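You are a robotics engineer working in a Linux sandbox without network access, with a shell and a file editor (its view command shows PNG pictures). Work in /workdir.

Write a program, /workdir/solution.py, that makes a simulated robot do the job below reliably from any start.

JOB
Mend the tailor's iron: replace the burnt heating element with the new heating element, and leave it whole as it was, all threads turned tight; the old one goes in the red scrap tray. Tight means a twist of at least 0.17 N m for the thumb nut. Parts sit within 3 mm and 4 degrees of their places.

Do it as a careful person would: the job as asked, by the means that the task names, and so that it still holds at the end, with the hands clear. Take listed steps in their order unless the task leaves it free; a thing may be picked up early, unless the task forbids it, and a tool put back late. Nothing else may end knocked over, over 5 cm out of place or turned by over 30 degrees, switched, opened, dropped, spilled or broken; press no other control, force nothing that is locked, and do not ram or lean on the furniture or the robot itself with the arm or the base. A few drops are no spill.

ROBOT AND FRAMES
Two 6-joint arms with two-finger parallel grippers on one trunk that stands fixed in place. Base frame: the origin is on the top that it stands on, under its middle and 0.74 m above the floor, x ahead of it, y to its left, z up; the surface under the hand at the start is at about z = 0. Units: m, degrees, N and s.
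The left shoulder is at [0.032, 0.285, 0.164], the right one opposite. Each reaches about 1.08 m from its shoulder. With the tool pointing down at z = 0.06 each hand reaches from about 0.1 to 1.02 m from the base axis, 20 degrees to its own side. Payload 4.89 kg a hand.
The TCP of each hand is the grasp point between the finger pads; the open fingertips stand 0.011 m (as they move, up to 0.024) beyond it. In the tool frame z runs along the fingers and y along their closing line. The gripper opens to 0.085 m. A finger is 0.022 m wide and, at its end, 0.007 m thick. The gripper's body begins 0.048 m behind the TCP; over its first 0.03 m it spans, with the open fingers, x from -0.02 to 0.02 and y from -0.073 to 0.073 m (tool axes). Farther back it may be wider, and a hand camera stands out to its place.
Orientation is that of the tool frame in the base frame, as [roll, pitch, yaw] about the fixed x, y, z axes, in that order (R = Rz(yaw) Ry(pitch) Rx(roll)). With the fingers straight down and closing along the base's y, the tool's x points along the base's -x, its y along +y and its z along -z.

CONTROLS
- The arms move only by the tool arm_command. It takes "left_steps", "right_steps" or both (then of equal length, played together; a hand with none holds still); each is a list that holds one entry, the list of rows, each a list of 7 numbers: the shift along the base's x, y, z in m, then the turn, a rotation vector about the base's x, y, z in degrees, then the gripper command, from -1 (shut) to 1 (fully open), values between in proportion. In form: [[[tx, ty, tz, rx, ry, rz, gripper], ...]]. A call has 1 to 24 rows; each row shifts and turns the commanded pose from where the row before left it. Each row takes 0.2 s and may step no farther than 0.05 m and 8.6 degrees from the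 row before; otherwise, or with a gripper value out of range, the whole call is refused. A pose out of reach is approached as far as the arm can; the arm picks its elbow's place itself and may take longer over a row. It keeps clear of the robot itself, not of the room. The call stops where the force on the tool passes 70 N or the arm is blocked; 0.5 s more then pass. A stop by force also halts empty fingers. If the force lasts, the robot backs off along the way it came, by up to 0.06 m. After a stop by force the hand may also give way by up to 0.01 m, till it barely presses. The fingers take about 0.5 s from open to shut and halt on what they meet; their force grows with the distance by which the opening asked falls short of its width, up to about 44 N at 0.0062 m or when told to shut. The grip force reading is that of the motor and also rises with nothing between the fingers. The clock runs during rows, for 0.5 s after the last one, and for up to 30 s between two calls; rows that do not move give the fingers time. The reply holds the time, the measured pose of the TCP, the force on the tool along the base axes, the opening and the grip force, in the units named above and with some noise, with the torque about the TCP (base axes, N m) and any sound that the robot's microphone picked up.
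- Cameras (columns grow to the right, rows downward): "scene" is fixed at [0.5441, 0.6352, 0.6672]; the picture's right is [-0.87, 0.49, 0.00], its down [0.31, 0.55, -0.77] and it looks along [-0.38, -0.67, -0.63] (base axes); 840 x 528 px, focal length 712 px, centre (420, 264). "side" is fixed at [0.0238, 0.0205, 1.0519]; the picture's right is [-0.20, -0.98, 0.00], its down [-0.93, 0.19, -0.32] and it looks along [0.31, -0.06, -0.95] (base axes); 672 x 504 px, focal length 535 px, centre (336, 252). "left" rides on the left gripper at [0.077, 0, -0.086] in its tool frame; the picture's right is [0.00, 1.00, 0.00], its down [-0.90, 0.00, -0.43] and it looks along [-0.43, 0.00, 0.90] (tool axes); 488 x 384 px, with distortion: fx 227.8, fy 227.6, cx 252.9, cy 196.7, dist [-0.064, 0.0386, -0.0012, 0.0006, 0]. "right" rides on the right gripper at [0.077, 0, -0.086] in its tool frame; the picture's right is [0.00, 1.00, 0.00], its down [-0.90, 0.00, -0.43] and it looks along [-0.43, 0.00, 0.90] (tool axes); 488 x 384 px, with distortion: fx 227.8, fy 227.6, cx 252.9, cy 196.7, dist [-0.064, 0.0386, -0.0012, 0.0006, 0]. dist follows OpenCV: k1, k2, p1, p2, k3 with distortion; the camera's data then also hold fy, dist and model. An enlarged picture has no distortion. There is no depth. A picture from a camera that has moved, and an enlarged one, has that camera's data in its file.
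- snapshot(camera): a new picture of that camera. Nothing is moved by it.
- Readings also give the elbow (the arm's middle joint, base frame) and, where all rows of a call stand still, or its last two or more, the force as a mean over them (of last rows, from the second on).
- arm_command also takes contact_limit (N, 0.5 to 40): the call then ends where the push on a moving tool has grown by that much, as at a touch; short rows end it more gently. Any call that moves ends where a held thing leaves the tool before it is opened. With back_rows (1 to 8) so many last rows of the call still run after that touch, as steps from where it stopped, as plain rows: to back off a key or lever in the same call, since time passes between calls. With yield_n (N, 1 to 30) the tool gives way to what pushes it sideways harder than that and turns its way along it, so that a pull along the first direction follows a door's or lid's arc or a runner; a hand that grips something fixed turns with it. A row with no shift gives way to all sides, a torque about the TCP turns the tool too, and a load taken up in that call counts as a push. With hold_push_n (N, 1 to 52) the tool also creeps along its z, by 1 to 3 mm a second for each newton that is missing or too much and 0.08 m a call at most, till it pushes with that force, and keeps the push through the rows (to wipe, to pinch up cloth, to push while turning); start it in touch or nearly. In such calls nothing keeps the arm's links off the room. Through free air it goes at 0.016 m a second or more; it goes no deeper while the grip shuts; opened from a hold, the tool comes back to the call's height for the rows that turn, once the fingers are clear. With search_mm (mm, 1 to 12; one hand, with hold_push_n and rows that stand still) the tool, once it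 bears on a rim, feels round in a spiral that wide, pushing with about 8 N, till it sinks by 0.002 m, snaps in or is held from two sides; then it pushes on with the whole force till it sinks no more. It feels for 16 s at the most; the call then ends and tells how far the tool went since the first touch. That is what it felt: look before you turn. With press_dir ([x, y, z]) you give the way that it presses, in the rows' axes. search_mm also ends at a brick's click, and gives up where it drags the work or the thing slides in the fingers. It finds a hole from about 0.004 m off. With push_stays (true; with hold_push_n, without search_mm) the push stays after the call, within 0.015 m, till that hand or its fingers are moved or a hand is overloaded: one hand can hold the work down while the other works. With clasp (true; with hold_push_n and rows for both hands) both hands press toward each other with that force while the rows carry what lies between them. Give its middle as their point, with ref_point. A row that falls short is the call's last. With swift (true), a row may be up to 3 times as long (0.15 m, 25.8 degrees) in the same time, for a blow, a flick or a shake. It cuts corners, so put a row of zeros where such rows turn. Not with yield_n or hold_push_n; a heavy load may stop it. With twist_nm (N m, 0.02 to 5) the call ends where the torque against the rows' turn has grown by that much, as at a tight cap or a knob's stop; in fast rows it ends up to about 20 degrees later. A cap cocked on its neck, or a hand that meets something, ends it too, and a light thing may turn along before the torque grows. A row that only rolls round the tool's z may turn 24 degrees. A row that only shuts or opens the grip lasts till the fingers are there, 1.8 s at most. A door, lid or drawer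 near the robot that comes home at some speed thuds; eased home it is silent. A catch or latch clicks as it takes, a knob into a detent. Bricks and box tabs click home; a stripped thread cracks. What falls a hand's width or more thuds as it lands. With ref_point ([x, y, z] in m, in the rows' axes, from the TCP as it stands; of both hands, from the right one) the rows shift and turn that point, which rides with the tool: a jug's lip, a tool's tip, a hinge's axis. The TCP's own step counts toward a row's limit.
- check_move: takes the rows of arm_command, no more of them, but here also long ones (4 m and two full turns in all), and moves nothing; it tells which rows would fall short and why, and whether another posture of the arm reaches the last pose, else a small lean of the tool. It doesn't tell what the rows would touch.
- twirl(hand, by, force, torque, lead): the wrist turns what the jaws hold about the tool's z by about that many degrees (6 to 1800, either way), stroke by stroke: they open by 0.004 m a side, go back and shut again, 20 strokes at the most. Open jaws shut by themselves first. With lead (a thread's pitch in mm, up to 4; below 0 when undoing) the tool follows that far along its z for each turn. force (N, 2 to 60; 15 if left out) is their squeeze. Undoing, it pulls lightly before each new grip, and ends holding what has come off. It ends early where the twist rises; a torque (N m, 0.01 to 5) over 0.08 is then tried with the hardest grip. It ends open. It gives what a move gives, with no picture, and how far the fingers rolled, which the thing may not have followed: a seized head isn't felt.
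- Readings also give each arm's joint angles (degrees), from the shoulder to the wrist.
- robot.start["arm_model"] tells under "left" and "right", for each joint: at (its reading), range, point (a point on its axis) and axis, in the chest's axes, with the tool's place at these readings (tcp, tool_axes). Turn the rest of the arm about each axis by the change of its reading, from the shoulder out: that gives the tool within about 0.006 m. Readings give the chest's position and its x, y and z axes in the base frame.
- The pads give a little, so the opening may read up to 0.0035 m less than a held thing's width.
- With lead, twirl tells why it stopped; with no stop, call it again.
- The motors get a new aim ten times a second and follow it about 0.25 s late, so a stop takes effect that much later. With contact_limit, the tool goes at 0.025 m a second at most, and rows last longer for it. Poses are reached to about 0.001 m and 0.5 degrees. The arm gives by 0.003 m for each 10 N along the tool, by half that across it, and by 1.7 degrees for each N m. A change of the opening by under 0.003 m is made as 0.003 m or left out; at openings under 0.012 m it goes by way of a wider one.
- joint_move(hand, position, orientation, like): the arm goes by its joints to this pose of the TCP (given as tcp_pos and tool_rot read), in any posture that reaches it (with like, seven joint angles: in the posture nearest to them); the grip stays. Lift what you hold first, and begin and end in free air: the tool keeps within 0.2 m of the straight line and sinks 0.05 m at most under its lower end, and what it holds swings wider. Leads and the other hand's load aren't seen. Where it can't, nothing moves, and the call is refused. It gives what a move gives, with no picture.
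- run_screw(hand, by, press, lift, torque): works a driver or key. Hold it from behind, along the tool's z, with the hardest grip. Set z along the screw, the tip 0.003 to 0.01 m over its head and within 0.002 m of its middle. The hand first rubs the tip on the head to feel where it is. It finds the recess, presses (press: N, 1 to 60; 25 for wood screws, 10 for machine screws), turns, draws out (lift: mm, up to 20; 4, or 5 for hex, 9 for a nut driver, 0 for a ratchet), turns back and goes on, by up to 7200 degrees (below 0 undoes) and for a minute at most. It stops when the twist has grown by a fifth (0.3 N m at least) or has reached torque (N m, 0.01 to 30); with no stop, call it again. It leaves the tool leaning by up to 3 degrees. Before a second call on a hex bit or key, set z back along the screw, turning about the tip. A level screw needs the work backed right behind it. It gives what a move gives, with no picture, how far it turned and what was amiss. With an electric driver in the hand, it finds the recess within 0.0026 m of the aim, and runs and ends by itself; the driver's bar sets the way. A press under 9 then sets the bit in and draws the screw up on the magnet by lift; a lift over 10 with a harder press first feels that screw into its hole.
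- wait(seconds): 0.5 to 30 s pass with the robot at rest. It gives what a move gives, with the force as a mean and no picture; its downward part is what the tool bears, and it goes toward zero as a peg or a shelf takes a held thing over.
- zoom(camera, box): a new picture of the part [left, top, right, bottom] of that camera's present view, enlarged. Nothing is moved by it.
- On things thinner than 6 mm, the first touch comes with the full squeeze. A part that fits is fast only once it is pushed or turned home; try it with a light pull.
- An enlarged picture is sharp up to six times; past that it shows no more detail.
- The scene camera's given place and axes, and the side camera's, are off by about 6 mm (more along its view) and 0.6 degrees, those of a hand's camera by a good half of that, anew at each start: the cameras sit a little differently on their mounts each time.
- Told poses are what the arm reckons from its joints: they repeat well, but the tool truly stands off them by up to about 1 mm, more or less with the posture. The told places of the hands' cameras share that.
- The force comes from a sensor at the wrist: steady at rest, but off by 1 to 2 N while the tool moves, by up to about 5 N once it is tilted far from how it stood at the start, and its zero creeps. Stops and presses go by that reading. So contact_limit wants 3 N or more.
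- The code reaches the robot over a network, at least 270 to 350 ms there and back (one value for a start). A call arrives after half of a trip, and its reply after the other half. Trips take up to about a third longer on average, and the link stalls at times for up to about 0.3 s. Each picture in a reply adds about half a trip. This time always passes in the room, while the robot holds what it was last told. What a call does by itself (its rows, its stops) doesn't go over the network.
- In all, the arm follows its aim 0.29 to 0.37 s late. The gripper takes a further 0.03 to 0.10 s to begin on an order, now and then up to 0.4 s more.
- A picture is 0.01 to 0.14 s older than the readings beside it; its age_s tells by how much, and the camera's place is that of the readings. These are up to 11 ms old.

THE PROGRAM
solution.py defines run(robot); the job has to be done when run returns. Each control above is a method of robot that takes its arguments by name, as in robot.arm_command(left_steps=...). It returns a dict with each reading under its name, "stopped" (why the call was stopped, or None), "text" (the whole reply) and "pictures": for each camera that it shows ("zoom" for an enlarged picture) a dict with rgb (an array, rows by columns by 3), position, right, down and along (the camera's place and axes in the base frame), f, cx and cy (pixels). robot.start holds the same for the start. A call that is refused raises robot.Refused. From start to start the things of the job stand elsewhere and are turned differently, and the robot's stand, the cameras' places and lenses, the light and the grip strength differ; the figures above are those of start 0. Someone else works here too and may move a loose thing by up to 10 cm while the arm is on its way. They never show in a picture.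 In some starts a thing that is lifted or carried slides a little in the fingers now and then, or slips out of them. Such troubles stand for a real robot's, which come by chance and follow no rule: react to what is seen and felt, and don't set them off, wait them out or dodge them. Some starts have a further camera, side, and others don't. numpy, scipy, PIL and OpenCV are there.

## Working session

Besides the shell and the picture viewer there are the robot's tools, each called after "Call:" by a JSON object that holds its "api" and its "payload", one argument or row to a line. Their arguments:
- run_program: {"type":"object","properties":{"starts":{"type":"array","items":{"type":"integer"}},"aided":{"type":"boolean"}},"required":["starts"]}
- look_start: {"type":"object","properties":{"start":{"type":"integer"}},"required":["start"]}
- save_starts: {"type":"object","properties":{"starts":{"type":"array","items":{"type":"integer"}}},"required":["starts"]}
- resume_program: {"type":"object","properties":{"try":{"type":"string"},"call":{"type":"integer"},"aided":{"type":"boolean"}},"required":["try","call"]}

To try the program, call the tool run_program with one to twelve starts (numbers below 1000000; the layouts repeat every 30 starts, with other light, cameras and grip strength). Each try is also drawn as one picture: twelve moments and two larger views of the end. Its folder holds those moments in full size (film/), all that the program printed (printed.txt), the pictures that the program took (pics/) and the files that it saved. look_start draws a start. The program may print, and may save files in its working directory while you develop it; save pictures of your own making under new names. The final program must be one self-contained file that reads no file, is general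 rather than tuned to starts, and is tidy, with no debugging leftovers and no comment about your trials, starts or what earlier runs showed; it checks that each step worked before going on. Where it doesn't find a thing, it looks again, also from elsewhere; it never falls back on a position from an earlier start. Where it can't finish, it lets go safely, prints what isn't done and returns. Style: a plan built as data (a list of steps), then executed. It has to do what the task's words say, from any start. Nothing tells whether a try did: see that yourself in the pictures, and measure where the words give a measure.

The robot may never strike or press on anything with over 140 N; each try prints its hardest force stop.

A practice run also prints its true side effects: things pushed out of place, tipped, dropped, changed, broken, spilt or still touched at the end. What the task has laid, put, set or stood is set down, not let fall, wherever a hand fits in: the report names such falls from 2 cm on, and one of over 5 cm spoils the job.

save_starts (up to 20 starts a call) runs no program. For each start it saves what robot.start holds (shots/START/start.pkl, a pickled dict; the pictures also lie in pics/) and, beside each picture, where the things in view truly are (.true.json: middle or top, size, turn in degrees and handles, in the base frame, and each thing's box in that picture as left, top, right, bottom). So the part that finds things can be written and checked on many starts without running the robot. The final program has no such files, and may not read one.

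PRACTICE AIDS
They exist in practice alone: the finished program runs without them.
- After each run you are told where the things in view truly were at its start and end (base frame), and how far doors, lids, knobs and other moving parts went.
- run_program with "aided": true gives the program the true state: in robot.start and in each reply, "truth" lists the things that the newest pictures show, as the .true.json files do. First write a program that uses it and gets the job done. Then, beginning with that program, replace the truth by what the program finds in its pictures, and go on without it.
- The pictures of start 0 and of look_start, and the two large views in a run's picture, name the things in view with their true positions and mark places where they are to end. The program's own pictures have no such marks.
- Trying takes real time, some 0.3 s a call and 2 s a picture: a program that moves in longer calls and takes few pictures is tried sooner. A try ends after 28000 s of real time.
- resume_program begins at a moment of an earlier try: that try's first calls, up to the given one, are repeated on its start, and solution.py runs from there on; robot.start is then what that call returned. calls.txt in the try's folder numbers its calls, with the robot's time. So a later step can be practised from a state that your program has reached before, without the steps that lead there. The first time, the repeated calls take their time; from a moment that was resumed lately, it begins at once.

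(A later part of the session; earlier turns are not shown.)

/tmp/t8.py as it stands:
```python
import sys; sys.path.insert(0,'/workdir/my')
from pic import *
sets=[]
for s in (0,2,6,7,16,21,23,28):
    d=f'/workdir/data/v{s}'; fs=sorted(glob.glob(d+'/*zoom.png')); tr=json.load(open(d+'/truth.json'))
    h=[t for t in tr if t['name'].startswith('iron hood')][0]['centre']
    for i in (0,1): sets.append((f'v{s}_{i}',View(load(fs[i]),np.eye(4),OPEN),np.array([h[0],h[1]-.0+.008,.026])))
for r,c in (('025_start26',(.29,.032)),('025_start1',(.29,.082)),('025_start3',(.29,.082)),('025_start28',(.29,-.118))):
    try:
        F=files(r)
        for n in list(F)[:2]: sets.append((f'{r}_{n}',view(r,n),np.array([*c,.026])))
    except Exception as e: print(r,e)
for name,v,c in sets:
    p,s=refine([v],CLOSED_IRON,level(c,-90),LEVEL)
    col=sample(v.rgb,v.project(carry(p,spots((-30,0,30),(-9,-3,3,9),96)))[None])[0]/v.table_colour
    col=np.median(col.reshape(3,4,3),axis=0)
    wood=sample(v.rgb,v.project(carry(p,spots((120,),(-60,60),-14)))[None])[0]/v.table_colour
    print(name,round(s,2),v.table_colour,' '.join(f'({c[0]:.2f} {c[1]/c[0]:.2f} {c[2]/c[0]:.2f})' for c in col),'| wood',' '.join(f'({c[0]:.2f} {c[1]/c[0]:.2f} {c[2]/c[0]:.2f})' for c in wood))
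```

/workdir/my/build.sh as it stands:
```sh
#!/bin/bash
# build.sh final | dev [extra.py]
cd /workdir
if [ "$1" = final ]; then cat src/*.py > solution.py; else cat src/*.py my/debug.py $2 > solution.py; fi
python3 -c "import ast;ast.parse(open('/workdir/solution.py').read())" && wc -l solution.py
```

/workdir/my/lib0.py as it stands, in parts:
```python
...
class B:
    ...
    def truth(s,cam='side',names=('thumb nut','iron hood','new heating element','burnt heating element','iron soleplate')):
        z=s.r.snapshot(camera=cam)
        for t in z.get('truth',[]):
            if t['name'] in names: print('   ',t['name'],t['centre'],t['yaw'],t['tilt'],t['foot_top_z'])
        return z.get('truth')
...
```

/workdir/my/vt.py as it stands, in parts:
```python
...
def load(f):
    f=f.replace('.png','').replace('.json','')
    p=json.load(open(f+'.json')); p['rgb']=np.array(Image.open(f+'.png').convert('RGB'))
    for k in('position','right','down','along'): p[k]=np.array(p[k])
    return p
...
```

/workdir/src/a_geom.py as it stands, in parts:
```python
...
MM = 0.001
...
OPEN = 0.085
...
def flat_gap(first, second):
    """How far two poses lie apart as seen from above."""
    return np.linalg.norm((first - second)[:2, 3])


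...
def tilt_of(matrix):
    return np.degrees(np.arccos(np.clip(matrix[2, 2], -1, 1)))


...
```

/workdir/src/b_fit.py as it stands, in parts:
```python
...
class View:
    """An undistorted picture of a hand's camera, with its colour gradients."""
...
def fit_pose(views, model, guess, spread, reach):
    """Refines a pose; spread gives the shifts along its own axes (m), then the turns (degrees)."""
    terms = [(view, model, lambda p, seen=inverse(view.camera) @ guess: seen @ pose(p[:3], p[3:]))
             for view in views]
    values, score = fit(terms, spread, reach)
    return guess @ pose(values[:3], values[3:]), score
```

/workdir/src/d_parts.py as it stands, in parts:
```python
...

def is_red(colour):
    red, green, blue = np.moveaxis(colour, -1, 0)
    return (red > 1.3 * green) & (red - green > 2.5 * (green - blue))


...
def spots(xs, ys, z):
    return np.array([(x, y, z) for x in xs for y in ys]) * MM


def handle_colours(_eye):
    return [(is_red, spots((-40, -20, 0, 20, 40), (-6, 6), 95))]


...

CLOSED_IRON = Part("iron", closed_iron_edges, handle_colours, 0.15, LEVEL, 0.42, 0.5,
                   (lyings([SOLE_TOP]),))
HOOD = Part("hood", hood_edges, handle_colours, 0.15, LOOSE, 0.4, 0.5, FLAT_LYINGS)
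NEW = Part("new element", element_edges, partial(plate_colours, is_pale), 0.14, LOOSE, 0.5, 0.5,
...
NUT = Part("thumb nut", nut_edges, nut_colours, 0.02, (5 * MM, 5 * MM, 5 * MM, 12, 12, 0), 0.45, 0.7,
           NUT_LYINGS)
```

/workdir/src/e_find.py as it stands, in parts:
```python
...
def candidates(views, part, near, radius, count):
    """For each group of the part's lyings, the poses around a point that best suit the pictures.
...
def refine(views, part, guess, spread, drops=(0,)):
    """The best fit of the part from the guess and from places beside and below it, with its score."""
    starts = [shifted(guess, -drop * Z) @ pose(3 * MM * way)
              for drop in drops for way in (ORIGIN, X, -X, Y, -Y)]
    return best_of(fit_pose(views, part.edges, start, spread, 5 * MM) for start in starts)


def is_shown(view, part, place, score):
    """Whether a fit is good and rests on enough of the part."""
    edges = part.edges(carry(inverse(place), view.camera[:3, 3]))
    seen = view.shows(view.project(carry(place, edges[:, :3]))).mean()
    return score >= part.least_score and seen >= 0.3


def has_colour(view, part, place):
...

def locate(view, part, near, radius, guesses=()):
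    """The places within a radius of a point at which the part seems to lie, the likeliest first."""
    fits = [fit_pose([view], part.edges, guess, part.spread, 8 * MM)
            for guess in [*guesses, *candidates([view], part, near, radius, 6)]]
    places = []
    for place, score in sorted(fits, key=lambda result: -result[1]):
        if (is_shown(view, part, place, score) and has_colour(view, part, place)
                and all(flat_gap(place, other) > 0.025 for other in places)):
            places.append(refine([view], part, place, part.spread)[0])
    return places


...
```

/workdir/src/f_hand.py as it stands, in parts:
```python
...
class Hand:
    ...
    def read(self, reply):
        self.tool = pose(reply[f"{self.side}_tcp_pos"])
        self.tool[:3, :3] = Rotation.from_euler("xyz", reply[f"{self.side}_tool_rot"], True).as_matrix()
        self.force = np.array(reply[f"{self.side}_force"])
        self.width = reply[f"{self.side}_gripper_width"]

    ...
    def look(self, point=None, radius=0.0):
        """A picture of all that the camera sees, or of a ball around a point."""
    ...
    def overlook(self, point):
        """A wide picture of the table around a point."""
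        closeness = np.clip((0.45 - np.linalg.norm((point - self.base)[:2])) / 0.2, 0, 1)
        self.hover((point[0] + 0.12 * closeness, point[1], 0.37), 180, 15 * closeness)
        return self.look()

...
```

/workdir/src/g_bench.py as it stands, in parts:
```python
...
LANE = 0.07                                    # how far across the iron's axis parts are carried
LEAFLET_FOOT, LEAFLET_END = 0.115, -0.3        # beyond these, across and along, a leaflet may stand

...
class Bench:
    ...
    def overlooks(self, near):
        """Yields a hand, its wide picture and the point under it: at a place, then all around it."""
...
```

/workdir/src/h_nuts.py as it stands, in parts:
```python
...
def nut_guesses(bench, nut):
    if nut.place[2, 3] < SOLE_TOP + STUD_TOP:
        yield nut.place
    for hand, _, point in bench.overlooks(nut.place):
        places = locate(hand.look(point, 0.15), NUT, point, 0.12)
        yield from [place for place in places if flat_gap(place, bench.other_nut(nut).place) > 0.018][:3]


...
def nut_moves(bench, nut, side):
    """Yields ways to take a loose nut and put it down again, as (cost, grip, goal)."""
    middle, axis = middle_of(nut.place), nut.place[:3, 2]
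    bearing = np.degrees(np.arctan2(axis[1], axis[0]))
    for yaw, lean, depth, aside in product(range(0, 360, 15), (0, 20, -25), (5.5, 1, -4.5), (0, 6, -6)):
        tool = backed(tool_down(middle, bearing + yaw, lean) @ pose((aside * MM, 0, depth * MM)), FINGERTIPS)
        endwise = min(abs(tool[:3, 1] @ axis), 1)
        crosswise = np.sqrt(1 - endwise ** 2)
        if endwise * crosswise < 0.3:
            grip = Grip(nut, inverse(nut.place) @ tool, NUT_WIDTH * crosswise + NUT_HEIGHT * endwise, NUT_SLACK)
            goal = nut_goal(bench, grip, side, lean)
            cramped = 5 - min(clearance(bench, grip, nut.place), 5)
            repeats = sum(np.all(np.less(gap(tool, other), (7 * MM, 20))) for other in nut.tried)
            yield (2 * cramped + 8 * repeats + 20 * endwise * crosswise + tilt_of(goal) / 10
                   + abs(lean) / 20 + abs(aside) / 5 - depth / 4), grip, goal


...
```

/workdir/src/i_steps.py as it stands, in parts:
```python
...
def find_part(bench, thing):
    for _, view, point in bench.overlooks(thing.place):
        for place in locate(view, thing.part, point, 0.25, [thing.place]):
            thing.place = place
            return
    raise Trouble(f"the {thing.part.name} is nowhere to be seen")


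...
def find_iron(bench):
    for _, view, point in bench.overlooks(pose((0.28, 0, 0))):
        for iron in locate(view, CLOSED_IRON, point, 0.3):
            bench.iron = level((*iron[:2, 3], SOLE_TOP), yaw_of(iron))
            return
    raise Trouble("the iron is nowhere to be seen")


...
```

```bash
cd /workdir; python3 - <<'E'
def sub(p,a,b):
    s=open(p).read(); assert a in s,(p,a); open(p,'w').write(s.replace(a,b))
sub('src/g_bench.py','LEAFLET_FOOT, LEAFLET_END = 0.115, -0.3 ','LEAFLET_FOOT, LEAFLET_END = 0.115, -0.22')
sub('src/h_nuts.py','tilt_of(goal) / 10','tilt_of(goal) / 8')
sub('src/h_nuts.py','abs(lean) / 20','abs(lean) / 25')
sub('src/d_parts.py','''def is_red(colour):
    red, green, blue = np.moveaxis(colour, -1, 0)
    return (red > 1.3 * green) & (red - green > 2.5 * (green - blue))
''','''def is_reddish(colour):
    return colour[..., 0] > 1.3 * colour[..., 1]


def is_red(colour):
    red, green, blue = np.moveaxis(colour, -1, 0)
    return is_reddish(colour) & (red - green > 2.5 * (green - blue))
''')
sub('src/d_parts.py','[(is_red, spots((-40, -20, 0, 20, 40), (-6, 6), 95))]','[(is_reddish, spots((-35, -12, 12, 35), (-9, -3, 3, 9), 96))]')
sub('src/d_parts.py','LEVEL, 0.42, 0.5,','LEVEL, 0.42, 0.35,')
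sub('src/d_parts.py','LOOSE, 0.4, 0.5, FLAT','LOOSE, 0.4, 0.35, FLAT')
E
python3 /tmp/t6.py | tail -21 | head -13| cut -c1-170
cat >> /tmp/t8.py <<'E'
import time
for name,v,c in sets:
    t=time.time(); a=locate(v,CLOSED_IRON,np.array([.28,0,0]),.3); t1=time.time(); b=locate(v,HOOD,np.array([.28,0,0]),.25)
    print(name,[np.round((x[:3,3]-c)*1e3).tolist() for x in a],[np.round((x[:3,3]-c)*1e3).tolist() for x in b],round(t1-t,1),round(time.time()-t1,1))
E
python3 /tmp/t8.py | tail -24
```

```text
upside down 648 2.4775757789611816
    13.0 [421.39 192.51  28.94] yaw -179.76 tilt 155.00 0.024 4.8 goal [590.48 422.2   10.78] yaw -179.76 tilt 95.00 tool [590.44 432.29  21.  ] yaw -89.76 tilt 120.00
    14.0 [430.69 192.55  26.5 ] yaw -179.76 tilt 180.00 0.024 4.8 goal [590.49 421.03  14.5 ] yaw -179.76 tilt 120.00 tool [590.45 428.39  18.75] yaw -89.76 tilt 120.00
    14.2 [426.83 192.54  31.47] yaw -179.76 tilt 155.00 0.024 4.8 goal [590.48 422.2   10.78] yaw -179.76 tilt 95.00 tool [590.43 435.29  15.8 ] yaw -89.76 tilt 120.00
upright beside hood 648 2.0540711879730225
    4.8 [374.54  32.26  39.62] yaw 180.00 tilt 160.00 0.024 3.5 goal [290.69 191.96   1.  ] yaw -179.51 tilt 0.00 tool [290.75 178.8   28.62] yaw 90.24 tilt 160.00
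    4.9 [370.78  32.26  46.84] yaw 180.00 tilt 160.00 0.024 3.5 goal [290.69 191.96   1.  ] yaw -179.51 tilt 0.00 tool [290.73 182.55  35.84] yaw 90.24 tilt 160.00
    6.1 [376.42  32.26  44.79] yaw 180.00 tilt 160.00 0.024 3.5 goal [290.69 191.96   1.  ] yaw -179.51 tilt 0.00 tool [290.76 176.91  33.79] yaw 90.24 tilt 160.00
side at turn place 324 1.2450411319732666
    1.4 [592.97 404.51  30.94] yaw -69.76 tilt 155.00 0.024 7.6 goal [590.52 414.02   1.03] yaw -89.76 tilt 5.00 tool [590.44 432.29  21.  ] yaw -89.76 tilt 120.00
    1.4 [590.43 411.4   29.4 ] yaw -69.76 tilt 155.00 0.024 7.8 goal [590.52 414.02   1.03] yaw -89.76 tilt 5.00 tool [590.44 431.39  13.55] yaw -89.76 tilt 120.00
    2.4 [589.75 413.23  28.5 ] yaw -69.76 tilt 180.00 0.024 11.0 goal [590.5  417.74   2.21] yaw -89.76 tilt 30.00 tool [590.45 428.39  18.75] yaw -89.76 tilt 120.00
89.496
v0_0 [[-3.0, 2.0, 4.0], [-3.0, -26.0, 0.0]] [[-2.0, 2.0, 8.0], [-0.0, -40.0, 22.0]] 3.3 7.8
v0_1 [[1.0, -1.0, 1.0]] [[2.0, 2.0, 3.0], [3.0, -23.0, -18.0], [-8.0, 37.0, 55.0]] 2.3 7.3
v2_0 [[2.0, -0.0, -1.0]] [[2.0, -1.0, 1.0], [-1.0, -22.0, 23.0]] 2.6 7.2
v2_1 [[1.0, -4.0, 1.0]] [[2.0, -3.0, 6.0], [-5.0, 21.0, 33.0], [-4.0, 44.0, 50.0]] 2.3 7.3
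v6_0 [[-3.0, 0.0, 2.0]] [[-3.0, -0.0, 3.0], [-7.0, -42.0, 31.0]] 2.8 8.8
v6_1 [[-3.0, -0.0, -3.0]] [[-2.0, 3.0, 1.0], [-10.0, 46.0, 48.0]] 2.6 7.3
v7_0 [[2.0, -3.0, -0.0], [-0.0, -35.0, -0.0]] [[4.0, -2.0, -9.0], [-2.0, -34.0, 5.0], [2.0, -72.0, 33.0]] 2.9 7.7
v7_1 [[4.0, -2.0, -1.0]] [[-0.0, -1.0, 5.0], [-3.0, 25.0, 47.0]] 2.4 7.7
v16_0 [[-0.0, 1.0, -0.0], [-2.0, -32.0, 1.0]] [[1.0, -0.0, -4.0], [-5.0, -37.0, 24.0], [-3.0, -58.0, 30.0]] 2.9 7.3
v16_1 [[-1.0, 2.0, -3.0]] [[-5.0, 3.0, 5.0], [-5.0, 34.0, 40.0]] 2.3 7.3
v21_0 [[-3.0, -3.0, 0.0]] [[-2.0, 5.0, -19.0], [-6.0, -28.0, 2.0]] 2.6 7.3
v21_1 [[1.0, -2.0, 1.0]] [[0.0, -1.0, 2.0], [-2.0, 24.0, 27.0]] 2.8 7.4
v23_0 [[-3.0, -6.0, 0.0]] [[-3.0, 0.0, -21.0], [2.0, -48.0, 4.0]] 2.6 7.5
v23_1 [[-1.0, -4.0, 1.0]] [[0.0, -3.0, 2.0]] 2.5 7.7
v28_0 [[3.0, -0.0, 0.0]] [[-2.0, -17.0, 26.0], [2.0, 9.0, -16.0]] 2.8 7.5
v28_1 [[5.0, 3.0, -4.0], [2.0, 37.0, 1.0]] [[6.0, 1.0, -8.0], [-1.0, 29.0, 23.0], [-2.0, 58.0, 43.0]] 2.6 7.5
025_start26_5 [[-0.0, 4.0, 4.0]] [[-3.0, 10.0, 20.0], [3.0, -13.0, -4.0]] 2.3 7.4
025_start26_7 [[2.0, 4.0, 4.0]] [[2.0, 4.0, 5.0], [0.0, 29.0, 37.0]] 2.3 7.5
025_start1_5 [[-2.0, -0.0, 3.0]] [[-2.0, 1.0, 10.0]] 2.3 7.2
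025_start1_7 [[-3.0, -1.0, 1.0]] [[-2.0, -14.0, -1.0], [-3.0, 17.0, 30.0]] 2.4 8.1
025_start3_5 [[1.0, -1.0, 3.0]] [[1.0, 0.0, 8.0]] 2.4 7.9
025_start3_8 [[-2.0, 2.0, 3.0]] [[-1.0, 2.0, 10.0]] 3.4 7.3
025_start28_5 [[1.0, 2.0, 0.0]] [[-9.0, 31.0, 38.0], [-2.0, 6.0, 11.0]] 2.4 7.6
025_start28_8 [[3.0, 1.0, 3.0]] [[0.0, 11.0, -17.0]] 2.5 7.3
```

```bash
cd /workdir; python3 - <<'E'
def sub(p,a,b):
    s=open(p).read(); assert a in s,(p,a); open(p,'w').write(s.replace(a,b))
sub('src/e_find.py','''def locate(view, part, near, radius, guesses=()):
    """The places within a radius of a point at which the part seems to lie, the likeliest first."""
    fits = [fit_pose([view], part.edges, guess, part.spread, 8 * MM)
            for guess in [*guesses, *candidates([view], part, near, radius, 6)]]
    places = []
    for place, score in sorted(fits, key=lambda result: -result[1]):
        if (is_shown(view, part, place, score) and has_colour(view, part, place)
                and all(flat_gap(place, other) > 0.025 for other in places)):
            places.append(refine([view], part, place, part.spread)[0])
    return places
''','''def locate(views, part, near, radius, guesses=()):
    """The places within a radius of a point at which the part seems to lie, the likeliest first."""
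    fits = [fit_pose(views, part.edges, guess, part.spread, 8 * MM)
            for guess in [*guesses, *candidates(views, part, near, radius, 6)]]
    places = []
    for place, score in sorted(fits, key=lambda result: -result[1]):
        if (any(is_shown(view, part, place, score) and has_colour(view, part, place) for view in views)
                and all(flat_gap(place, other) > 0.025 for other in places)):
            places.append(refine(views, part, place, part.spread)[0])
    return places
''')
sub('src/h_nuts.py','locate(hand.look(point, 0.15), NUT','locate([hand.look(point, 0.15)], NUT')
sub('src/i_steps.py','locate(view, CLOSED_IRON','locate([view], CLOSED_IRON')
sub('src/i_steps.py','''    for _, view, point in bench.overlooks(thing.place):
        for place in locate(view, thing.part, point, 0.25, [thing.place]):
            thing.place = place
            return
''','''    """Looks for the part from high up. A second picture from beside the first settles its height."""
    for hand, view, point in bench.overlooks(thing.place):
        for guess in locate([view], thing.part, point, 0.25, [thing.place])[:1]:
            views = [view, hand.overlook(point + np.copysign(0.15, guess[1, 3] - point[1]) * Y)]
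            for place in locate(views, thing.part, guess[:3, 3], 0.06, [guess, thing.place]):
                thing.place = place
                return
''')
E
cat > /tmp/t9.py <<'E'
import sys; sys.path.insert(0,'/workdir/my')
from pic import *
import time
for s in (0,2,6,7,16,21,23,28):
    d=f'/workdir/data/v{s}'; fs=sorted(glob.glob(d+'/*zoom.png')); tr=json.load(open(d+'/truth.json'))
    h=[t for t in tr if t['name'].startswith('iron hood')][0]['centre']; c=np.array([h[0],h[1]+.008,.026])
    fx=lambda n:np.load(d+f'/fix{n}.npy') if os.path.exists(d+f'/fix{n}.npy') else np.eye(4)
    V=[View(load(fs[0]),fx('R'),OPEN),View(load(fs[1]),fx('L'),OPEN)]
    t=time.time(); b=locate(V,HOOD,c+(0.01,0.03,0),.06)
    print(s,[np.round((x[:3,3]-c)*1e3).tolist() for x in b],round(time.time()-t,1))
E
python3 /tmp/t9.py
```

```text
0 [[1.0, 3.0, -2.0], [4.0, -16.0, -14.0]] 11.9
2 [[0.0, 0.0, 3.0]] 9.0
6 [[1.0, 0.0, 2.0]] 9.3
7 [[6.0, -1.0, 1.0]] 9.7
16 [[1.0, 1.0, 1.0]] 8.6
21 [[0.0, 5.0, 9.0], [3.0, -20.0, -20.0]] 9.3
23 [[-0.0, -0.0, -1.0]] 10.8
28 [[6.0, 3.0, -4.0]] 12.3
```

```bash
cd /workdir; my/build.sh dev
```

```text
1599 solution.py
```

Call:
{"api": "run_program", "payload": {
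  "starts": [0,2,16,28],
  "aided": true
}}

```text
start 0: the program ran to its end; ended at 2002 s after 607 calls; force stops 0; side effects: none; picture: runs/026_start0/film.png
truly, at the start (base frame, m): new heating element middle [0.265, -0.315, 0.024], turned -99.0 degrees; iron hood middle [0.24, -0.026, 0.076], turned -90.0 degrees; thumb nut middle [0.24, 0.076, 0.071], turned -90.0 degrees; thumb nut middle [0.24, -0.112, 0.071], turned -90.0 degrees; red scrap tray inside top [0.305, 0.245, 0.004], turned -90.0 degrees; leaflet middle [0.531, -0.128, 0.133], turned -90.0 degrees; scrap tray middle [0.305, 0.245, 0.014], turned -90.0 degrees
truly, at the end (base frame, m): new heating element middle [0.241, -0.032, 0.038], turned -90.0 degrees; iron hood middle [0.24, -0.025, 0.076], turned -90.0 degrees; thumb nut middle [0.24, 0.076, 0.071], turned 145.0 degrees; thumb nut middle [0.24, -0.112, 0.071], turned -127.0 degrees; burnt heating element middle [0.307, 0.246, 0.016], turned 180.0 degrees; red scrap tray inside top [0.305, 0.245, 0.004], turned -90.0 degrees; valve weight middle [0.295, 0.57, 0.027], turned -90.0 degrees
[139] take off the heel nut: the thumb nut does not come off
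[332] put on the hood: the part is no longer between the fingers
[496] screw on the tip nut: the thumb nut does not go over its stud
The iron is mended.
calls 607 time 2002.0 MB 203

start 2: the program ran to its end; ended at 2145 s after 700 calls; force stops 0; side effects: none; picture: runs/026_start2/film.png
truly, at the start (base frame, m): new heating element middle [0.204, -0.3, 0.022], turned -178.0 degrees; iron hood middle [0.29, -0.076, 0.076], turned -90.0 degrees; thumb nut middle [0.29, 0.026, 0.071], turned -90.0 degrees; thumb nut middle [0.29, -0.162, 0.071], turned -90.0 degrees; red scrap tray inside top [0.355, 0.195, 0.004], turned -90.0 degrees; leaflet middle [0.589, -0.227, 0.133], turned -89.0 degrees; scrap tray middle [0.355, 0.195, 0.014], turned -90.0 degrees; element rest middle [0.33, -0.34, 0.007], turned -90.0 degrees
truly, at the end (base frame, m): iron hood middle [0.29, -0.077, 0.076], turned -90.0 degrees; thumb nut middle [0.29, 0.026, 0.071], turned 51.0 degrees; thumb nut middle [0.29, -0.162, 0.071], turned 144.0 degrees; burnt heating element middle [0.356, 0.194, 0.016], turned 180.0 degrees; red scrap tray inside top [0.355, 0.195, 0.004], turned -90.0 degrees; valve weight middle [0.345, 0.52, 0.027], turned -90.0 degrees; leaflet middle [0.589, -0.227, 0.133], turned -89.0 degrees; element rest middle [0.33, -0.34, 0.007], turned -90.0 degrees; handwheel middle [0.265, 0.52, 0.022], turned -90.0 degrees; safety valve middle [0.345, 0.59, 0.031], turned -90.0 degrees; steam cock middle [0.265, 0.584, 0.034], turned -90.0 degrees; fittings board middle [0.305, 0.555, 0.009], turned -90.0 degrees
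[139] take off the heel nut: the thumb nut does not come off
[269] take off the tip nut: the thumb nut does not come off
The iron is mended.
calls 700 time 2145.1 MB 205

start 16: the program ran to its end; ended at 2111 s after 616 calls; force stops 0; side effects: none; picture: runs/026_start16/film.png
truly, at the start (base frame, m): new heating element middle [0.373, -0.307, 0.022], turned -175.0 degrees; iron hood middle [0.29, 0.024, 0.076], turned -90.0 degrees; thumb nut middle [0.29, 0.126, 0.071], turned -90.0 degrees; thumb nut middle [0.29, -0.062, 0.071], turned -90.0 degrees; red scrap tray inside top [0.355, 0.295, 0.004], turned -90.0 degrees; leaflet middle [0.614, -0.01, 0.133], turned -90.0 degrees; scrap tray middle [0.355, 0.295, 0.014], turned -90.0 degrees; element rest middle [0.33, -0.239, 0.007], turned -90.0 degrees
truly, at the end (base frame, m): new heating element middle [0.29, 0.019, 0.038], turned -90.0 degrees; iron hood middle [0.289, 0.025, 0.076], turned -90.0 degrees; thumb nut middle [0.289, 0.127, 0.071], turned 55.0 degrees; thumb nut middle [0.29, -0.061, 0.071], turned 54.0 degrees; burnt heating element middle [0.355, 0.297, 0.016], turned 180.0 degrees; red scrap tray inside top [0.355, 0.295, 0.004], turned -90.0 degrees; scrap tray middle [0.355, 0.295, 0.014], turned -90.0 degrees; valve weight middle [0.345, 0.62, 0.027], turned -90.0 degrees
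[139] take off the heel nut: the thumb nut does not come off
[269] take off the tip nut: the thumb nut does not come off
[405] put on the hood: the hood does not lie on its seat
The iron is mended.
calls 616 time 2110.9 MB 204

start 28: the program ran to its end; ended at 1616 s after 480 calls; force stops 0; side effects: none; picture: runs/026_start28/film.png
truly, at the start (base frame, m): new heating element middle [0.245, -0.414, 0.022], turned -88.0 degrees; iron hood middle [0.29, -0.126, 0.076], turned -90.0 degrees; thumb nut middle [0.29, -0.024, 0.071], turned -90.0 degrees; thumb nut middle [0.29, -0.212, 0.071], turned -90.0 degrees; red scrap tray inside top [0.355, 0.145, 0.004], turned -90.0 degrees; leaflet middle [0.551, -0.223, 0.133], turned -91.0 degrees; element rest middle [0.331, -0.39, 0.007], turned -90.0 degrees; scrap tray middle [0.355, 0.145, 0.014], turned -90.0 degrees; iron soleplate middle [0.29, -0.135, 0.043], turned -90.0 degrees
truly, at the end (base frame, m): new heating element middle [0.29, -0.132, 0.038], turned -90.0 degrees; iron hood middle [0.29, -0.125, 0.076], turned -90.0 degrees; thumb nut middle [0.291, -0.024, 0.071], turned -151.0 degrees; thumb nut middle [0.289, -0.212, 0.071], turned -158.0 degrees; burnt heating element middle [0.355, 0.146, 0.016], turned -180.0 degrees; red scrap tray inside top [0.355, 0.145, 0.004], turned -90.0 degrees; valve weight middle [0.345, 0.47, 0.027], turned -90.0 degrees; leaflet middle [0.551, -0.223, 0.133], turned -91.0 degrees; safety valve middle [0.345, 0.54, 0.031], turned -90.0 degrees; element rest middle [0.331, -0.39, 0.007], turned -90.0 degrees; handwheel middle [0.265, 0.47, 0.022], turned -90.0 degrees; steam cock middle [0.265, 0.534, 0.034], turned -90.0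 degrees; fittings board middle [0.305, 0.505, 0.009], turned -90.0 degrees
The iron is mended.
calls 480 time 1615.7 MB 205
```

View /workdir/runs/026_start0/film.png

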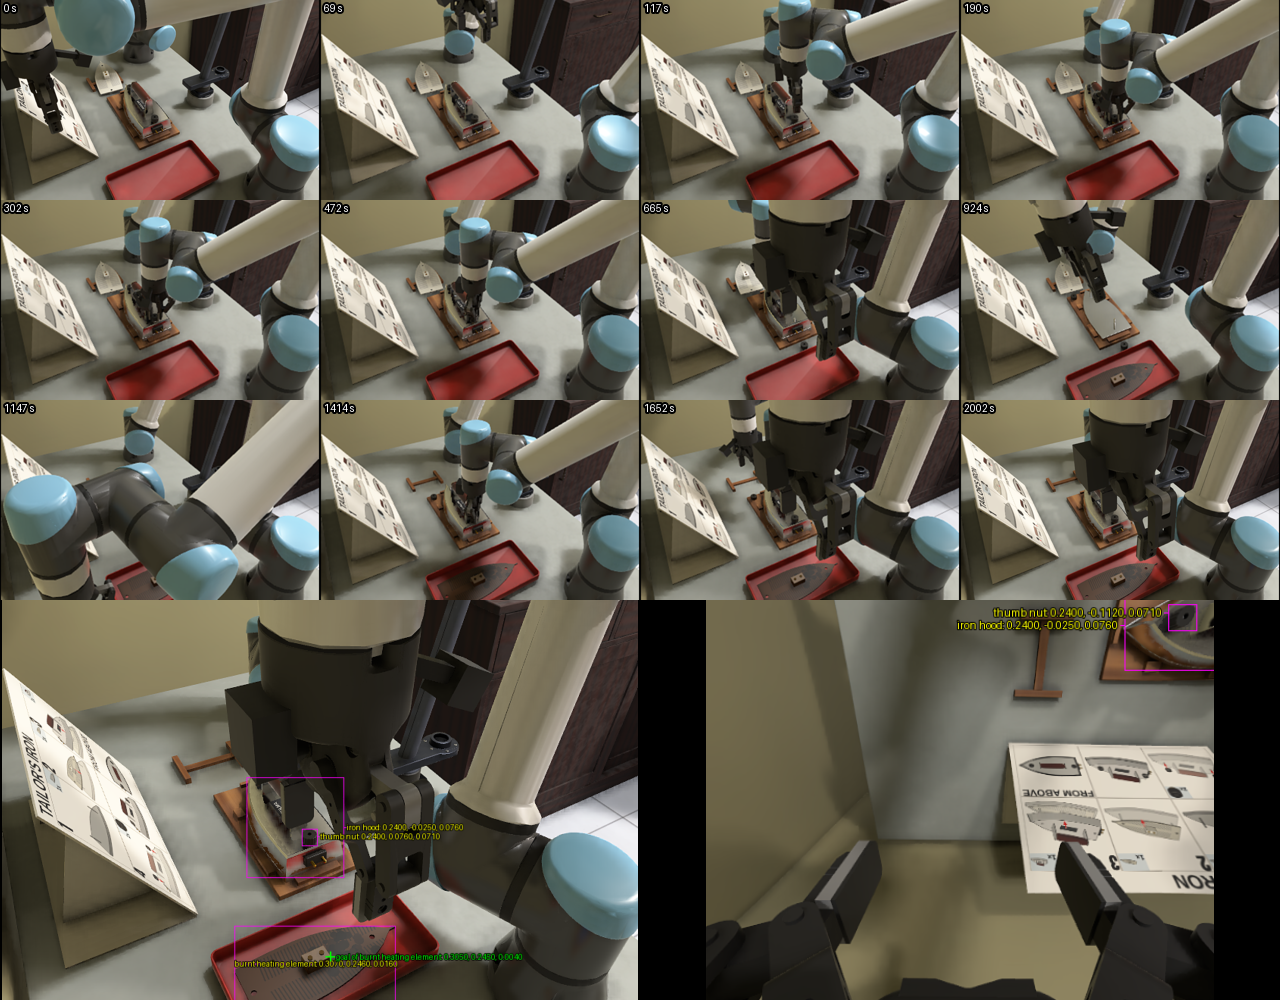

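```bash
cd /workdir; cp solution.py data/sol_026.py; sed -n '/===== 6/,/===== 7/p' runs/026_start0/log.txt | cut -c1-175 | awk 'NR<22 || (NR>56 && NR<76) || NR>100' 
```

```text
===== 6 take off the heel nut call 39 attempt 0
40 108.3 l 24 d [-146.1, -165.6, -27.3] -160  -> [241.8, 77.3, 343.1] [-179.8, 0.0, 20.0] F [-0.5, 0.1, 0.5] T [-0.01, -0.08, 0.0] w 0.0853 j6 -118.1  
41 110.8 l 7 d [0.0, 0.0, -190.9] 0  -> [242.0, 77.2, 151.4] [-179.8, 0.0, 20.1] F [0.0, 0.2, 0.4] T [-0.03, 0.01, 0.01] w 0.0853 j6 -118.0  
42 zoom {'camera': 'left', 'box': [192, 143, 313, 238]} 
43 116.6 l 21 d [-0.6, -0.2, 0.2] 140  -> [241.8, 77.2, 152.6] [-180.0, -0.1, 159.7] F [-0.2, 0.4, 0.1] T [-0.05, -0.03, 0.01] w 0.0853 j6 21.6  
44 zoom {'camera': 'left', 'box': [191, 140, 311, 234]} 
   # refine thumb nut mid[240.2, 76.8, 71.5] t0 b0 s0.72 guess mid[240.7, 77.0, 71.6] t0 b0
   # identify_nut mid[240.2, 76.8, 71.5] t0 b0
45 125.1 l 13 d [-0.7, -0.2, 36.7] -70  -> [241.3, 77.5, 188.8] [179.9, -0.1, 89.8] F [-0.4, 0.0, 0.2] T [0.0, -0.07, 0.0] w 0.0324 j6 -48.2  
46 130.2 l 21 d [-0.4, -0.3, -99.9] 0 {'contact_limit': 5} -> [240.1, 76.5, 89.7] [179.9, -0.1, 89.8] F [-0.5, 0.1, 0.4] T [0.01, -0.08, 0.01] w 0.0324 j6 -48.0  
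47 131.8 l 2 d [0.0, 0.0, 0.0] 0  -> [239.8, 76.6, 89.7] [179.9, -0.1, 89.8] F [-1.4, -0.7, 0.3] T [-0.03, 0.11, 0.05] w 0.0241 j6 -47.9  
48 135.4 l 9 d [0.0, 0.0, 0.0] 0  -> [239.7, 76.6, 89.8] [179.9, -0.1, 89.8] F [-0.9, 0.6, 0.1] T [-0.07, -0.16, 0.1] w 0.0241 j6 -47.9  
49 136.9 l 3 d [0.0, 0.0, 0.0] 0  -> [239.7, 76.6, 89.8] [179.9, -0.1, 89.8] F [-2.1, 1.0, 2.4] T [0.04, -0.21, -0.02] w 0.0241 j6 -47.9  
50 140.4 l 9 d [0.0, 0.0, 0.0] -45  -> [240.2, 76.5, 89.9] [179.9, -0.1, 44.8] F [-0.2, 0.8, 3.0] T [-0.19, -0.15, 0.0] w 0.0241 j6 -93.1  
51 142.8 l 7 d [0.0, 0.0, 1.8] 90  -> [239.4, 76.5, 90.1] [179.8, -0.2, 134.9] F [-4.4, -3.2, -1.6] T [-0.01, -0.13, -0.02] w 0.0241 j6 -2.8  
52 146.7 l 9 d [0.0, 0.0, -1.5] -90  -> [240.7, 76.9, 90.0] [-179.8, 0.0, 44.6] F [1.0, -1.3, 0.1] T [-0.03, -0.05, -0.01] w 0.0241 j6 -93.3  
53 149.1 l 7 d [0.0, 0.0, 1.8] 90  -> [239.2, 76.9, 90.1] [180.0, -0.2, 135.2] F [-3.5, 0.2, -1.6] T [0.03, -0.1, -0.03] w 0.0241 j6 -2.7  
54 152.6 l 9 d [0.0, 0.0, -1.5] -90  -> [240.7, 77.0, 90.2] [-179.9, -0.2, 44.8] F [0.1, -0.6, 0.1] T [0.01, -0.02, -0.02] w 0.0241 j6 -93.0  
55 155.1 l 7 d [0.0, 0.0, 1.8] 90  -> [238.9, 77.1, 90.5] [180.0, -0.3, 135.0] F [-3.3, 0.3, -1.7] T [0.03, -0.07, -0.02] w 0.0241 j6 -2.8  
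56 158.6 l 9 d [0.0, 0.0, -1.5] -90  -> [240.6, 76.8, 90.7] [-180.0, -0.3, 44.9] F [0.6, -0.9, 1.0] T [-0.02, 0.02, -0.01] w 0.0241 j6 -92.9  
57 161.1 l 7 d [0.0, 0.0, 1.8] 90  -> [238.9, 77.1, 90.9] [179.9, -0.2, 135.3] F [-4.5, -3.6, -2.5] T [0.08, -0.21, -0.02] w 0.0241 j6 -2.5  
93 274.6 l 7 d [0.0, 0.0, 1.8] 90  -> [239.2, 76.8, 95.9] [179.9, -0.1, 135.3] F [-3.3, 1.5, -1.2] T [0.04, -0.06, -0.01] w 0.023 j6 -2.5  
94 278.0 l 9 d [0.0, 0.0, -1.5] -90  -> [240.0, 77.1, 96.1] [-179.8, 0.0, 44.8] F [-0.6, 0.7, 0.2] T [0.0, 0.02, 0.0] w 0.023 j6 -93.1  
95 280.5 l 7 d [0.0, 0.0, 1.8] 90  -> [239.7, 76.9, 96.2] [-179.8, -0.2, 135.3] F [-3.4, 1.5, -1.5] T [0.0, -0.03, -0.01] w 0.023 j6 -2.7  
96 284.1 l 9 d [0.0, 0.0, -1.5] -90  -> [240.1, 76.7, 96.4] [-179.9, 0.0, 44.7] F [-1.4, 1.3, 0.3] T [0.02, -0.04, -0.03] w 0.023 j6 -93.3  
97 286.5 l 7 d [0.0, 0.0, 1.8] 90  -> [239.8, 76.6, 97.3] [-179.8, -0.3, 135.1] F [-2.7, 0.9, -0.1] T [0.05, -0.01, 0.03] w 0.023 j6 -2.9  
98 290.0 l 9 d [0.0, 0.0, -1.5] -90  -> [240.2, 76.4, 96.8] [180.0, 0.1, 44.7] F [-0.1, 0.2, 0.5] T [-0.02, 0.01, 0.01] w 0.022 j6 -93.3  
99 292.4 l 7 d [0.0, 0.0, 1.8] 90  -> [239.8, 76.8, 97.7] [-180.0, 0.1, 134.9] F [-0.6, 0.1, 0.1] T [-0.02, 0.0, -0.01] w 0.022 j6 -3.0  
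100 296.0 l 9 d [0.0, 0.0, -1.5] -90  -> [239.9, 76.6, 97.0] [-179.9, 0.2, 44.7] F [-0.2, 0.2, 0.5] T [-0.02, -0.02, 0.0] w 0.022 j6 -93.3  
101 298.5 l 7 d [0.0, 0.0, 1.8] 90  -> [239.9, 76.7, 98.7] [-180.0, 0.1, 134.9] F [-0.3, 0.1, 0.0] T [0.0, -0.04, 0.01] w 0.022 j6 -3.0  
102 302.0 l 9 d [0.0, 0.0, -1.5] -90  -> [240.2, 77.3, 97.2] [-179.9, 0.2, 44.9] F [-0.2, -0.2, 0.5] T [0.01, -0.05, 0.01] w 0.022 j6 -93.2  
103 304.4 l 7 d [0.0, 0.0, 1.8] 90  -> [239.9, 76.7, 98.3] [-179.9, -0.2, 134.8] F [-0.8, 0.2, -0.1] T [-0.02, -0.02, -0.01] w 0.022 j6 -3.2  
104 308.0 l 9 d [0.0, 0.0, -1.5] -90  -> [240.3, 76.5, 96.8] [-179.7, -0.1, 44.8] F [-0.2, 0.2, 0.3] T [-0.02, -0.05, 0.01] w 0.022 j6 -93.0  
105 310.4 l 7 d [0.0, 0.0, 1.8] 90  -> [240.2, 76.8, 98.7] [-179.9, -0.2, 134.7] F [-0.6, 0.0, -0.1] T [0.0, -0.09, -0.01] w 0.022 j6 -3.3  
106 313.9 l 9 d [0.0, 0.0, -1.5] -90  -> [240.1, 76.7, 97.4] [-179.7, -0.1, 45.0] F [-0.3, -0.1, 0.2] T [0.0, -0.04, 0.0] w 0.022 j6 -92.8  
107 316.3 l 7 d [0.0, 0.0, 1.8] 90  -> [240.1, 76.9, 99.5] [-179.7, -0.1, 134.9] F [-0.4, -0.2, -0.3] T [0.03, -0.06, 0.0] w 0.022 j6 -3.2  
108 319.8 l 9 d [0.0, 0.0, -1.5] -90  -> [239.9, 76.8, 98.1] [-180.0, 0.2, 44.9] F [-0.4, -0.1, -0.1] T [0.05, -0.07, 0.0] w 0.022 j6 -93.1  
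109 322.2 l 7 d [0.0, 0.0, 1.8] 90  -> [240.2, 76.6, 99.8] [179.9, 0.2, 135.1] F [-0.7, -0.1, 0.1] T [0.02, -0.1, 0.0] w 0.022 j6 -2.8  
110 325.8 l 9 d [0.0, 0.0, -1.5] -90  -> [240.5, 77.2, 98.2] [-179.9, 0.1, 44.8] F [-0.4, 0.2, 0.4] T [-0.03, -0.08, 0.01] w 0.022 j6 -93.2  
111 328.2 l 7 d [0.0, 0.0, 1.8] 90  -> [239.9, 76.9, 100.3] [-179.9, -0.1, 135.1] F [-3.1, 0.7, -0.5] T [0.0, 0.02, 0.01] w 0.022 j6 -2.9  
137 405.1 l 7 d [0.0, 0.0, 1.8] 90  -> [239.8, 77.2, 104.1] [180.0, 0.1, 135.1] F [-0.2, 0.2, -0.3] T [-0.01, -0.05, 0.0] w 0.022 j6 -2.9  
138 408.7 l 9 d [0.0, 0.0, -1.5] -90  -> [240.3, 76.8, 102.3] [-179.9, 0.2, 45.0] F [-0.5, -0.1, 0.1] T [0.03, -0.07, 0.0] w 0.022 j6 -93.1  
139 411.1 l 7 d [0.0, 0.0, 1.8] 90  -> [240.2, 76.9, 104.4] [-179.9, 0.2, 134.7] F [-0.6, 0.3, 0.0] T [-0.04, -0.1, 0.0] w 0.022 j6 -3.3  
!!!!! the thumb nut does not come off
140 412.5 l 2 d [0.0, 0.0, 0.0] 0  -> [240.2, 76.9, 104.4] [-179.9, 0.2, 134.7] F [-0.6, 0.1, 0.0] T [-0.01, -0.1, 0.0] w 0.022 j6 -3.3  
141 414.1 l 24 d [0.0, 0.0, -47.9] 0 {'contact_limit': 4} -> [240.4, 76.6, 102.1] [-180.0, 0.2, 134.7] F [-0.4, 0.1, 0.7] T [0.0, -0.09, 0.01] w 0.022 j6 -3.3 row 4 (left): to
142 416.0 l 2 d [0.0, 0.0, 0.0] 0  -> [240.4, 76.6, 102.0] [-179.9, 0.2, 134.7] F [-0.6, 0.0, 0.3] T [0.01, -0.11, 0.01] w 0.0324 j6 -3.3  
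143 417.8 l 4 d [0.0, 0.0, 118.3] 0  -> [239.9, 76.9, 220.2] [-179.9, 0.2, 134.7] F [-0.4, -0.1, -0.1] T [0.02, -0.07, 0.0] w 0.0324 j6 -3.3  
===== 6 take off the heel nut call 143 attempt 1
144 421.3 l 13 d [28.9, 25.7, 149.9] 45  -> [268.7, 102.6, 370.4] [-179.9, -7.4, 179.9] F [-0.6, -0.5, 0.3] T [0.06, -0.07, -0.02] w 0.0853 j6 32.9  
145 zoom {'camera': 'left', 'box': [0, 0, 488, 384]} [nut [240, 77, 77] 22 0]
146 zoom {'camera': 'left', 'box': [155, 48, 351, 202]} 
   # refine thumb nut mid[242.0, 76.9, 73.9] t6 b-179 s0.94 guess mid[242.1, 76.8, 72.6] t6 b-176
   # locate thumb nut 1 hits
147 432.7 l 24 d [-26.0, -25.6, -27.3] -164  -> [242.4, 76.3, 343.0] [179.9, -0.1, 15.8] F [-0.7, 0.3, 0.0] T [-0.03, -0.1, -0.01] w 0.0853 j6 -122.3  
148 435.1 l 7 d [0.0, 0.0, -190.9] 0  -> [242.8, 76.4, 151.3] [179.9, -0.1, 15.9] F [-0.6, 0.3, 0.7] T [-0.04, -0.1, 0.0] w 0.0853 j6 -122.3  
149 zoom {'camera': 'left', 'box': [190, 142, 313, 238]} 
150 440.8 l 21 d [0.0, 0.2, 0.3] 140  -> [242.7, 76.4, 152.2] [179.9, 0.1, 155.4] F [-0.5, 0.1, 0.5] T [0.01, -0.05, 0.01] w 0.0853 j6 17.3  
151 zoom {'camera': 'left', 'box': [192, 141, 314, 238]} 
   # refine thumb nut mid[240.7, 77.2, 77.2] t0 b0 s0.76 guess mid[241.0, 77.5, 77.3] t0 b0
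   # identify_nut mid[240.7, 77.2, 77.2] t0 b0
152 448.3 l 12 d [-2.1, 0.5, 42.6] -66  -> [240.7, 77.5, 195.3] [-179.9, -0.1, 89.9] F [-0.4, 0.2, 0.2] T [-0.03, -0.07, 0.0] w 0.032 j6 -48.2  
153 453.5 l 21 d [0.0, -0.1, -100.2] 0 {'contact_limit': 5} -> [240.7, 77.3, 94.6] [-179.9, -0.1, 89.9] F [-0.2, -0.1, 0.6] T [0.03, -0.04, 0.0] w 0.032 j6 -48.1  
154 455.0 l 2 d [0.0, 0.0, 0.0] 0  -> [240.5, 77.3, 94.7] [-179.8, -0.1, 89.9] F [-1.4, -0.1, 0.5] T [-0.01, 0.0, -0.01] w 0.022 j6 -48.1  
155 458.2 l 9 d [0.0, 0.0, 0.0] 0  -> [240.5, 77.3, 94.7] [-179.8, -0.1, 89.9] F [-0.3, 0.2, 0.6] T [-0.02, -0.05, -0.01] w 0.022 j6 -48.1  
156 459.9 l 3 d [0.0, 0.0, 0.0] 0  -> [240.5, 77.3, 94.7] [-179.8, -0.1, 89.9] F [-0.4, 0.3, 0.6] T [-0.02, -0.06, 0.0] w 0.022 j6 -48.1  
157 463.2 l 9 d [0.0, 0.0, 0.0] -45  -> [240.4, 77.2, 94.5] [179.8, -0.1, 44.9] F [-0.6, 0.3, 0.7] T [-0.05, -0.09, 0.02] w 0.022 j6 -93.1  
158 465.6 l 7 d [0.0, 0.0, 1.8] 90  -> [240.5, 76.9, 96.0] [-179.8, -0.4, 135.1] F [-4.6, -1.7, -0.6] T [-0.05, 0.04, -0.02] w 0.022 j6 -3.0  
159 469.8 l 9 d [0.0, 0.0, -1.5] -90  -> [240.9, 77.3, 95.3] [-179.8, 0.1, 44.7] F [-0.5, 0.2, 0.8] T [-0.03, -0.08, 0.0] w 0.022 j6 -93.4  
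160 472.2 l 7 d [0.0, 0.0, 1.8] 90  -> [240.2, 77.3, 96.1] [-179.6, -0.2, 135.3] F [-5.1, -0.6, -0.4] T [-0.08, 0.01, 0.02] w 0.022 j6 -3.0  
161 473.9 l 3 d [0.0, 0.0, 2.0] 0  -> [240.3, 77.5, 98.6] [-179.7, -0.1, 135.1] F [-2.5, -0.5, -0.6] T [-0.05, 0.01, 0.01] w 0.022 j6 -3.2  
162 476.0 l 6 d [0.0, 0.0, 22.8] 0 {'contact_limit': 14} -> [240.8, 77.3, 121.5] [-179.8, 0.0, 134.9] F [-0.6, -0.1, -0.3] T [0.02, -0.1, -0.01] w 0.022 j6 -3.3  
163 481.0 l 11 d [-0.2, 65.5, 0.0] -45 {'contact_limit': 10} -> [240.7, 143.1, 121.6] [179.9, 0.0, 90.0] F [-0.3, 0.1, -0.1] T [-0.02, -0.08, -0.01] w 0.022 j6 -57.0  
164 486.2 l 21 d [-0.1, -0.1, -81.0] 0 {'contact_limit': 4} -> [241.0, 142.7, 40.2] [179.9, 0.0, 90.1] F [-0.9, 0.2, 0.4] T [-0.01, -0.14, 0.01] w 0.022 j6 -56.9  
165 489.5 l 18 d [0.0, 0.0, -26.0] 0 {'contact_limit': 3} -> [241.1, 142.5, 27.4] [179.9, 0.0, 90.1] F [-0.3, 0.2, 0.7] T [-0.03, -0.08, 0.01] w 0.022 j6 -56.8 row 11 (left): 
166 491.2 l 2 d [0.0, 0.0, 0.0] 0  -> [241.1, 142.5, 27.3] [179.9, 0.0, 90.1] F [-0.3, 0.2, 0.5] T [-0.01, -0.06, 0.01] w 0.032 j6 -56.8  
167 493.0 l 4 d [0.0, 0.0, 100.0] 0  -> [240.6, 142.8, 127.8] [179.8, 0.1, 90.1] F [-0.6, 0.4, -0.4] T [-0.04, -0.09, -0.02] w 0.0324 j6 -56.8  
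168 496.4 l 12 d [0.6, -0.3, 24.4] -70  -> [241.6, 142.9, 152.1] [180.0, 0.1, 19.3] F [-0.6, 0.1, 0.2] T [-0.01, -0.09, -0.01] w 0.0853 j6 -127.8  
169 zoom {'camera': 'left', 'box': [206, 129, 299, 203]} [nut [241, 142, 9] 158 0] [handwheel [215, 570, 22] -90 0]
170 502.2 l 21 d [-0.2, -0.2, -0.0] 140  -> [242.3, 142.7, 151.6] [180.0, -0.3, 159.5] F [-0.3, 0.5, 0.0] T [-0.06, -0.06, -0.01] w 0.0853 j6 12.4  
171 zoom {'camera': 'left', 'box': [205, 129, 299, 203]} 
   # refine thumb nut mid[241.3, 142.1, 8.7] t0 b0 s0.83 guess mid[241.3, 142.8, 9.0] t0 b0
   # identify_nut mid[241.3, 142.1, 8.7] t0 b0
===== 7 take off the tip nut call 171 attempt 0
```

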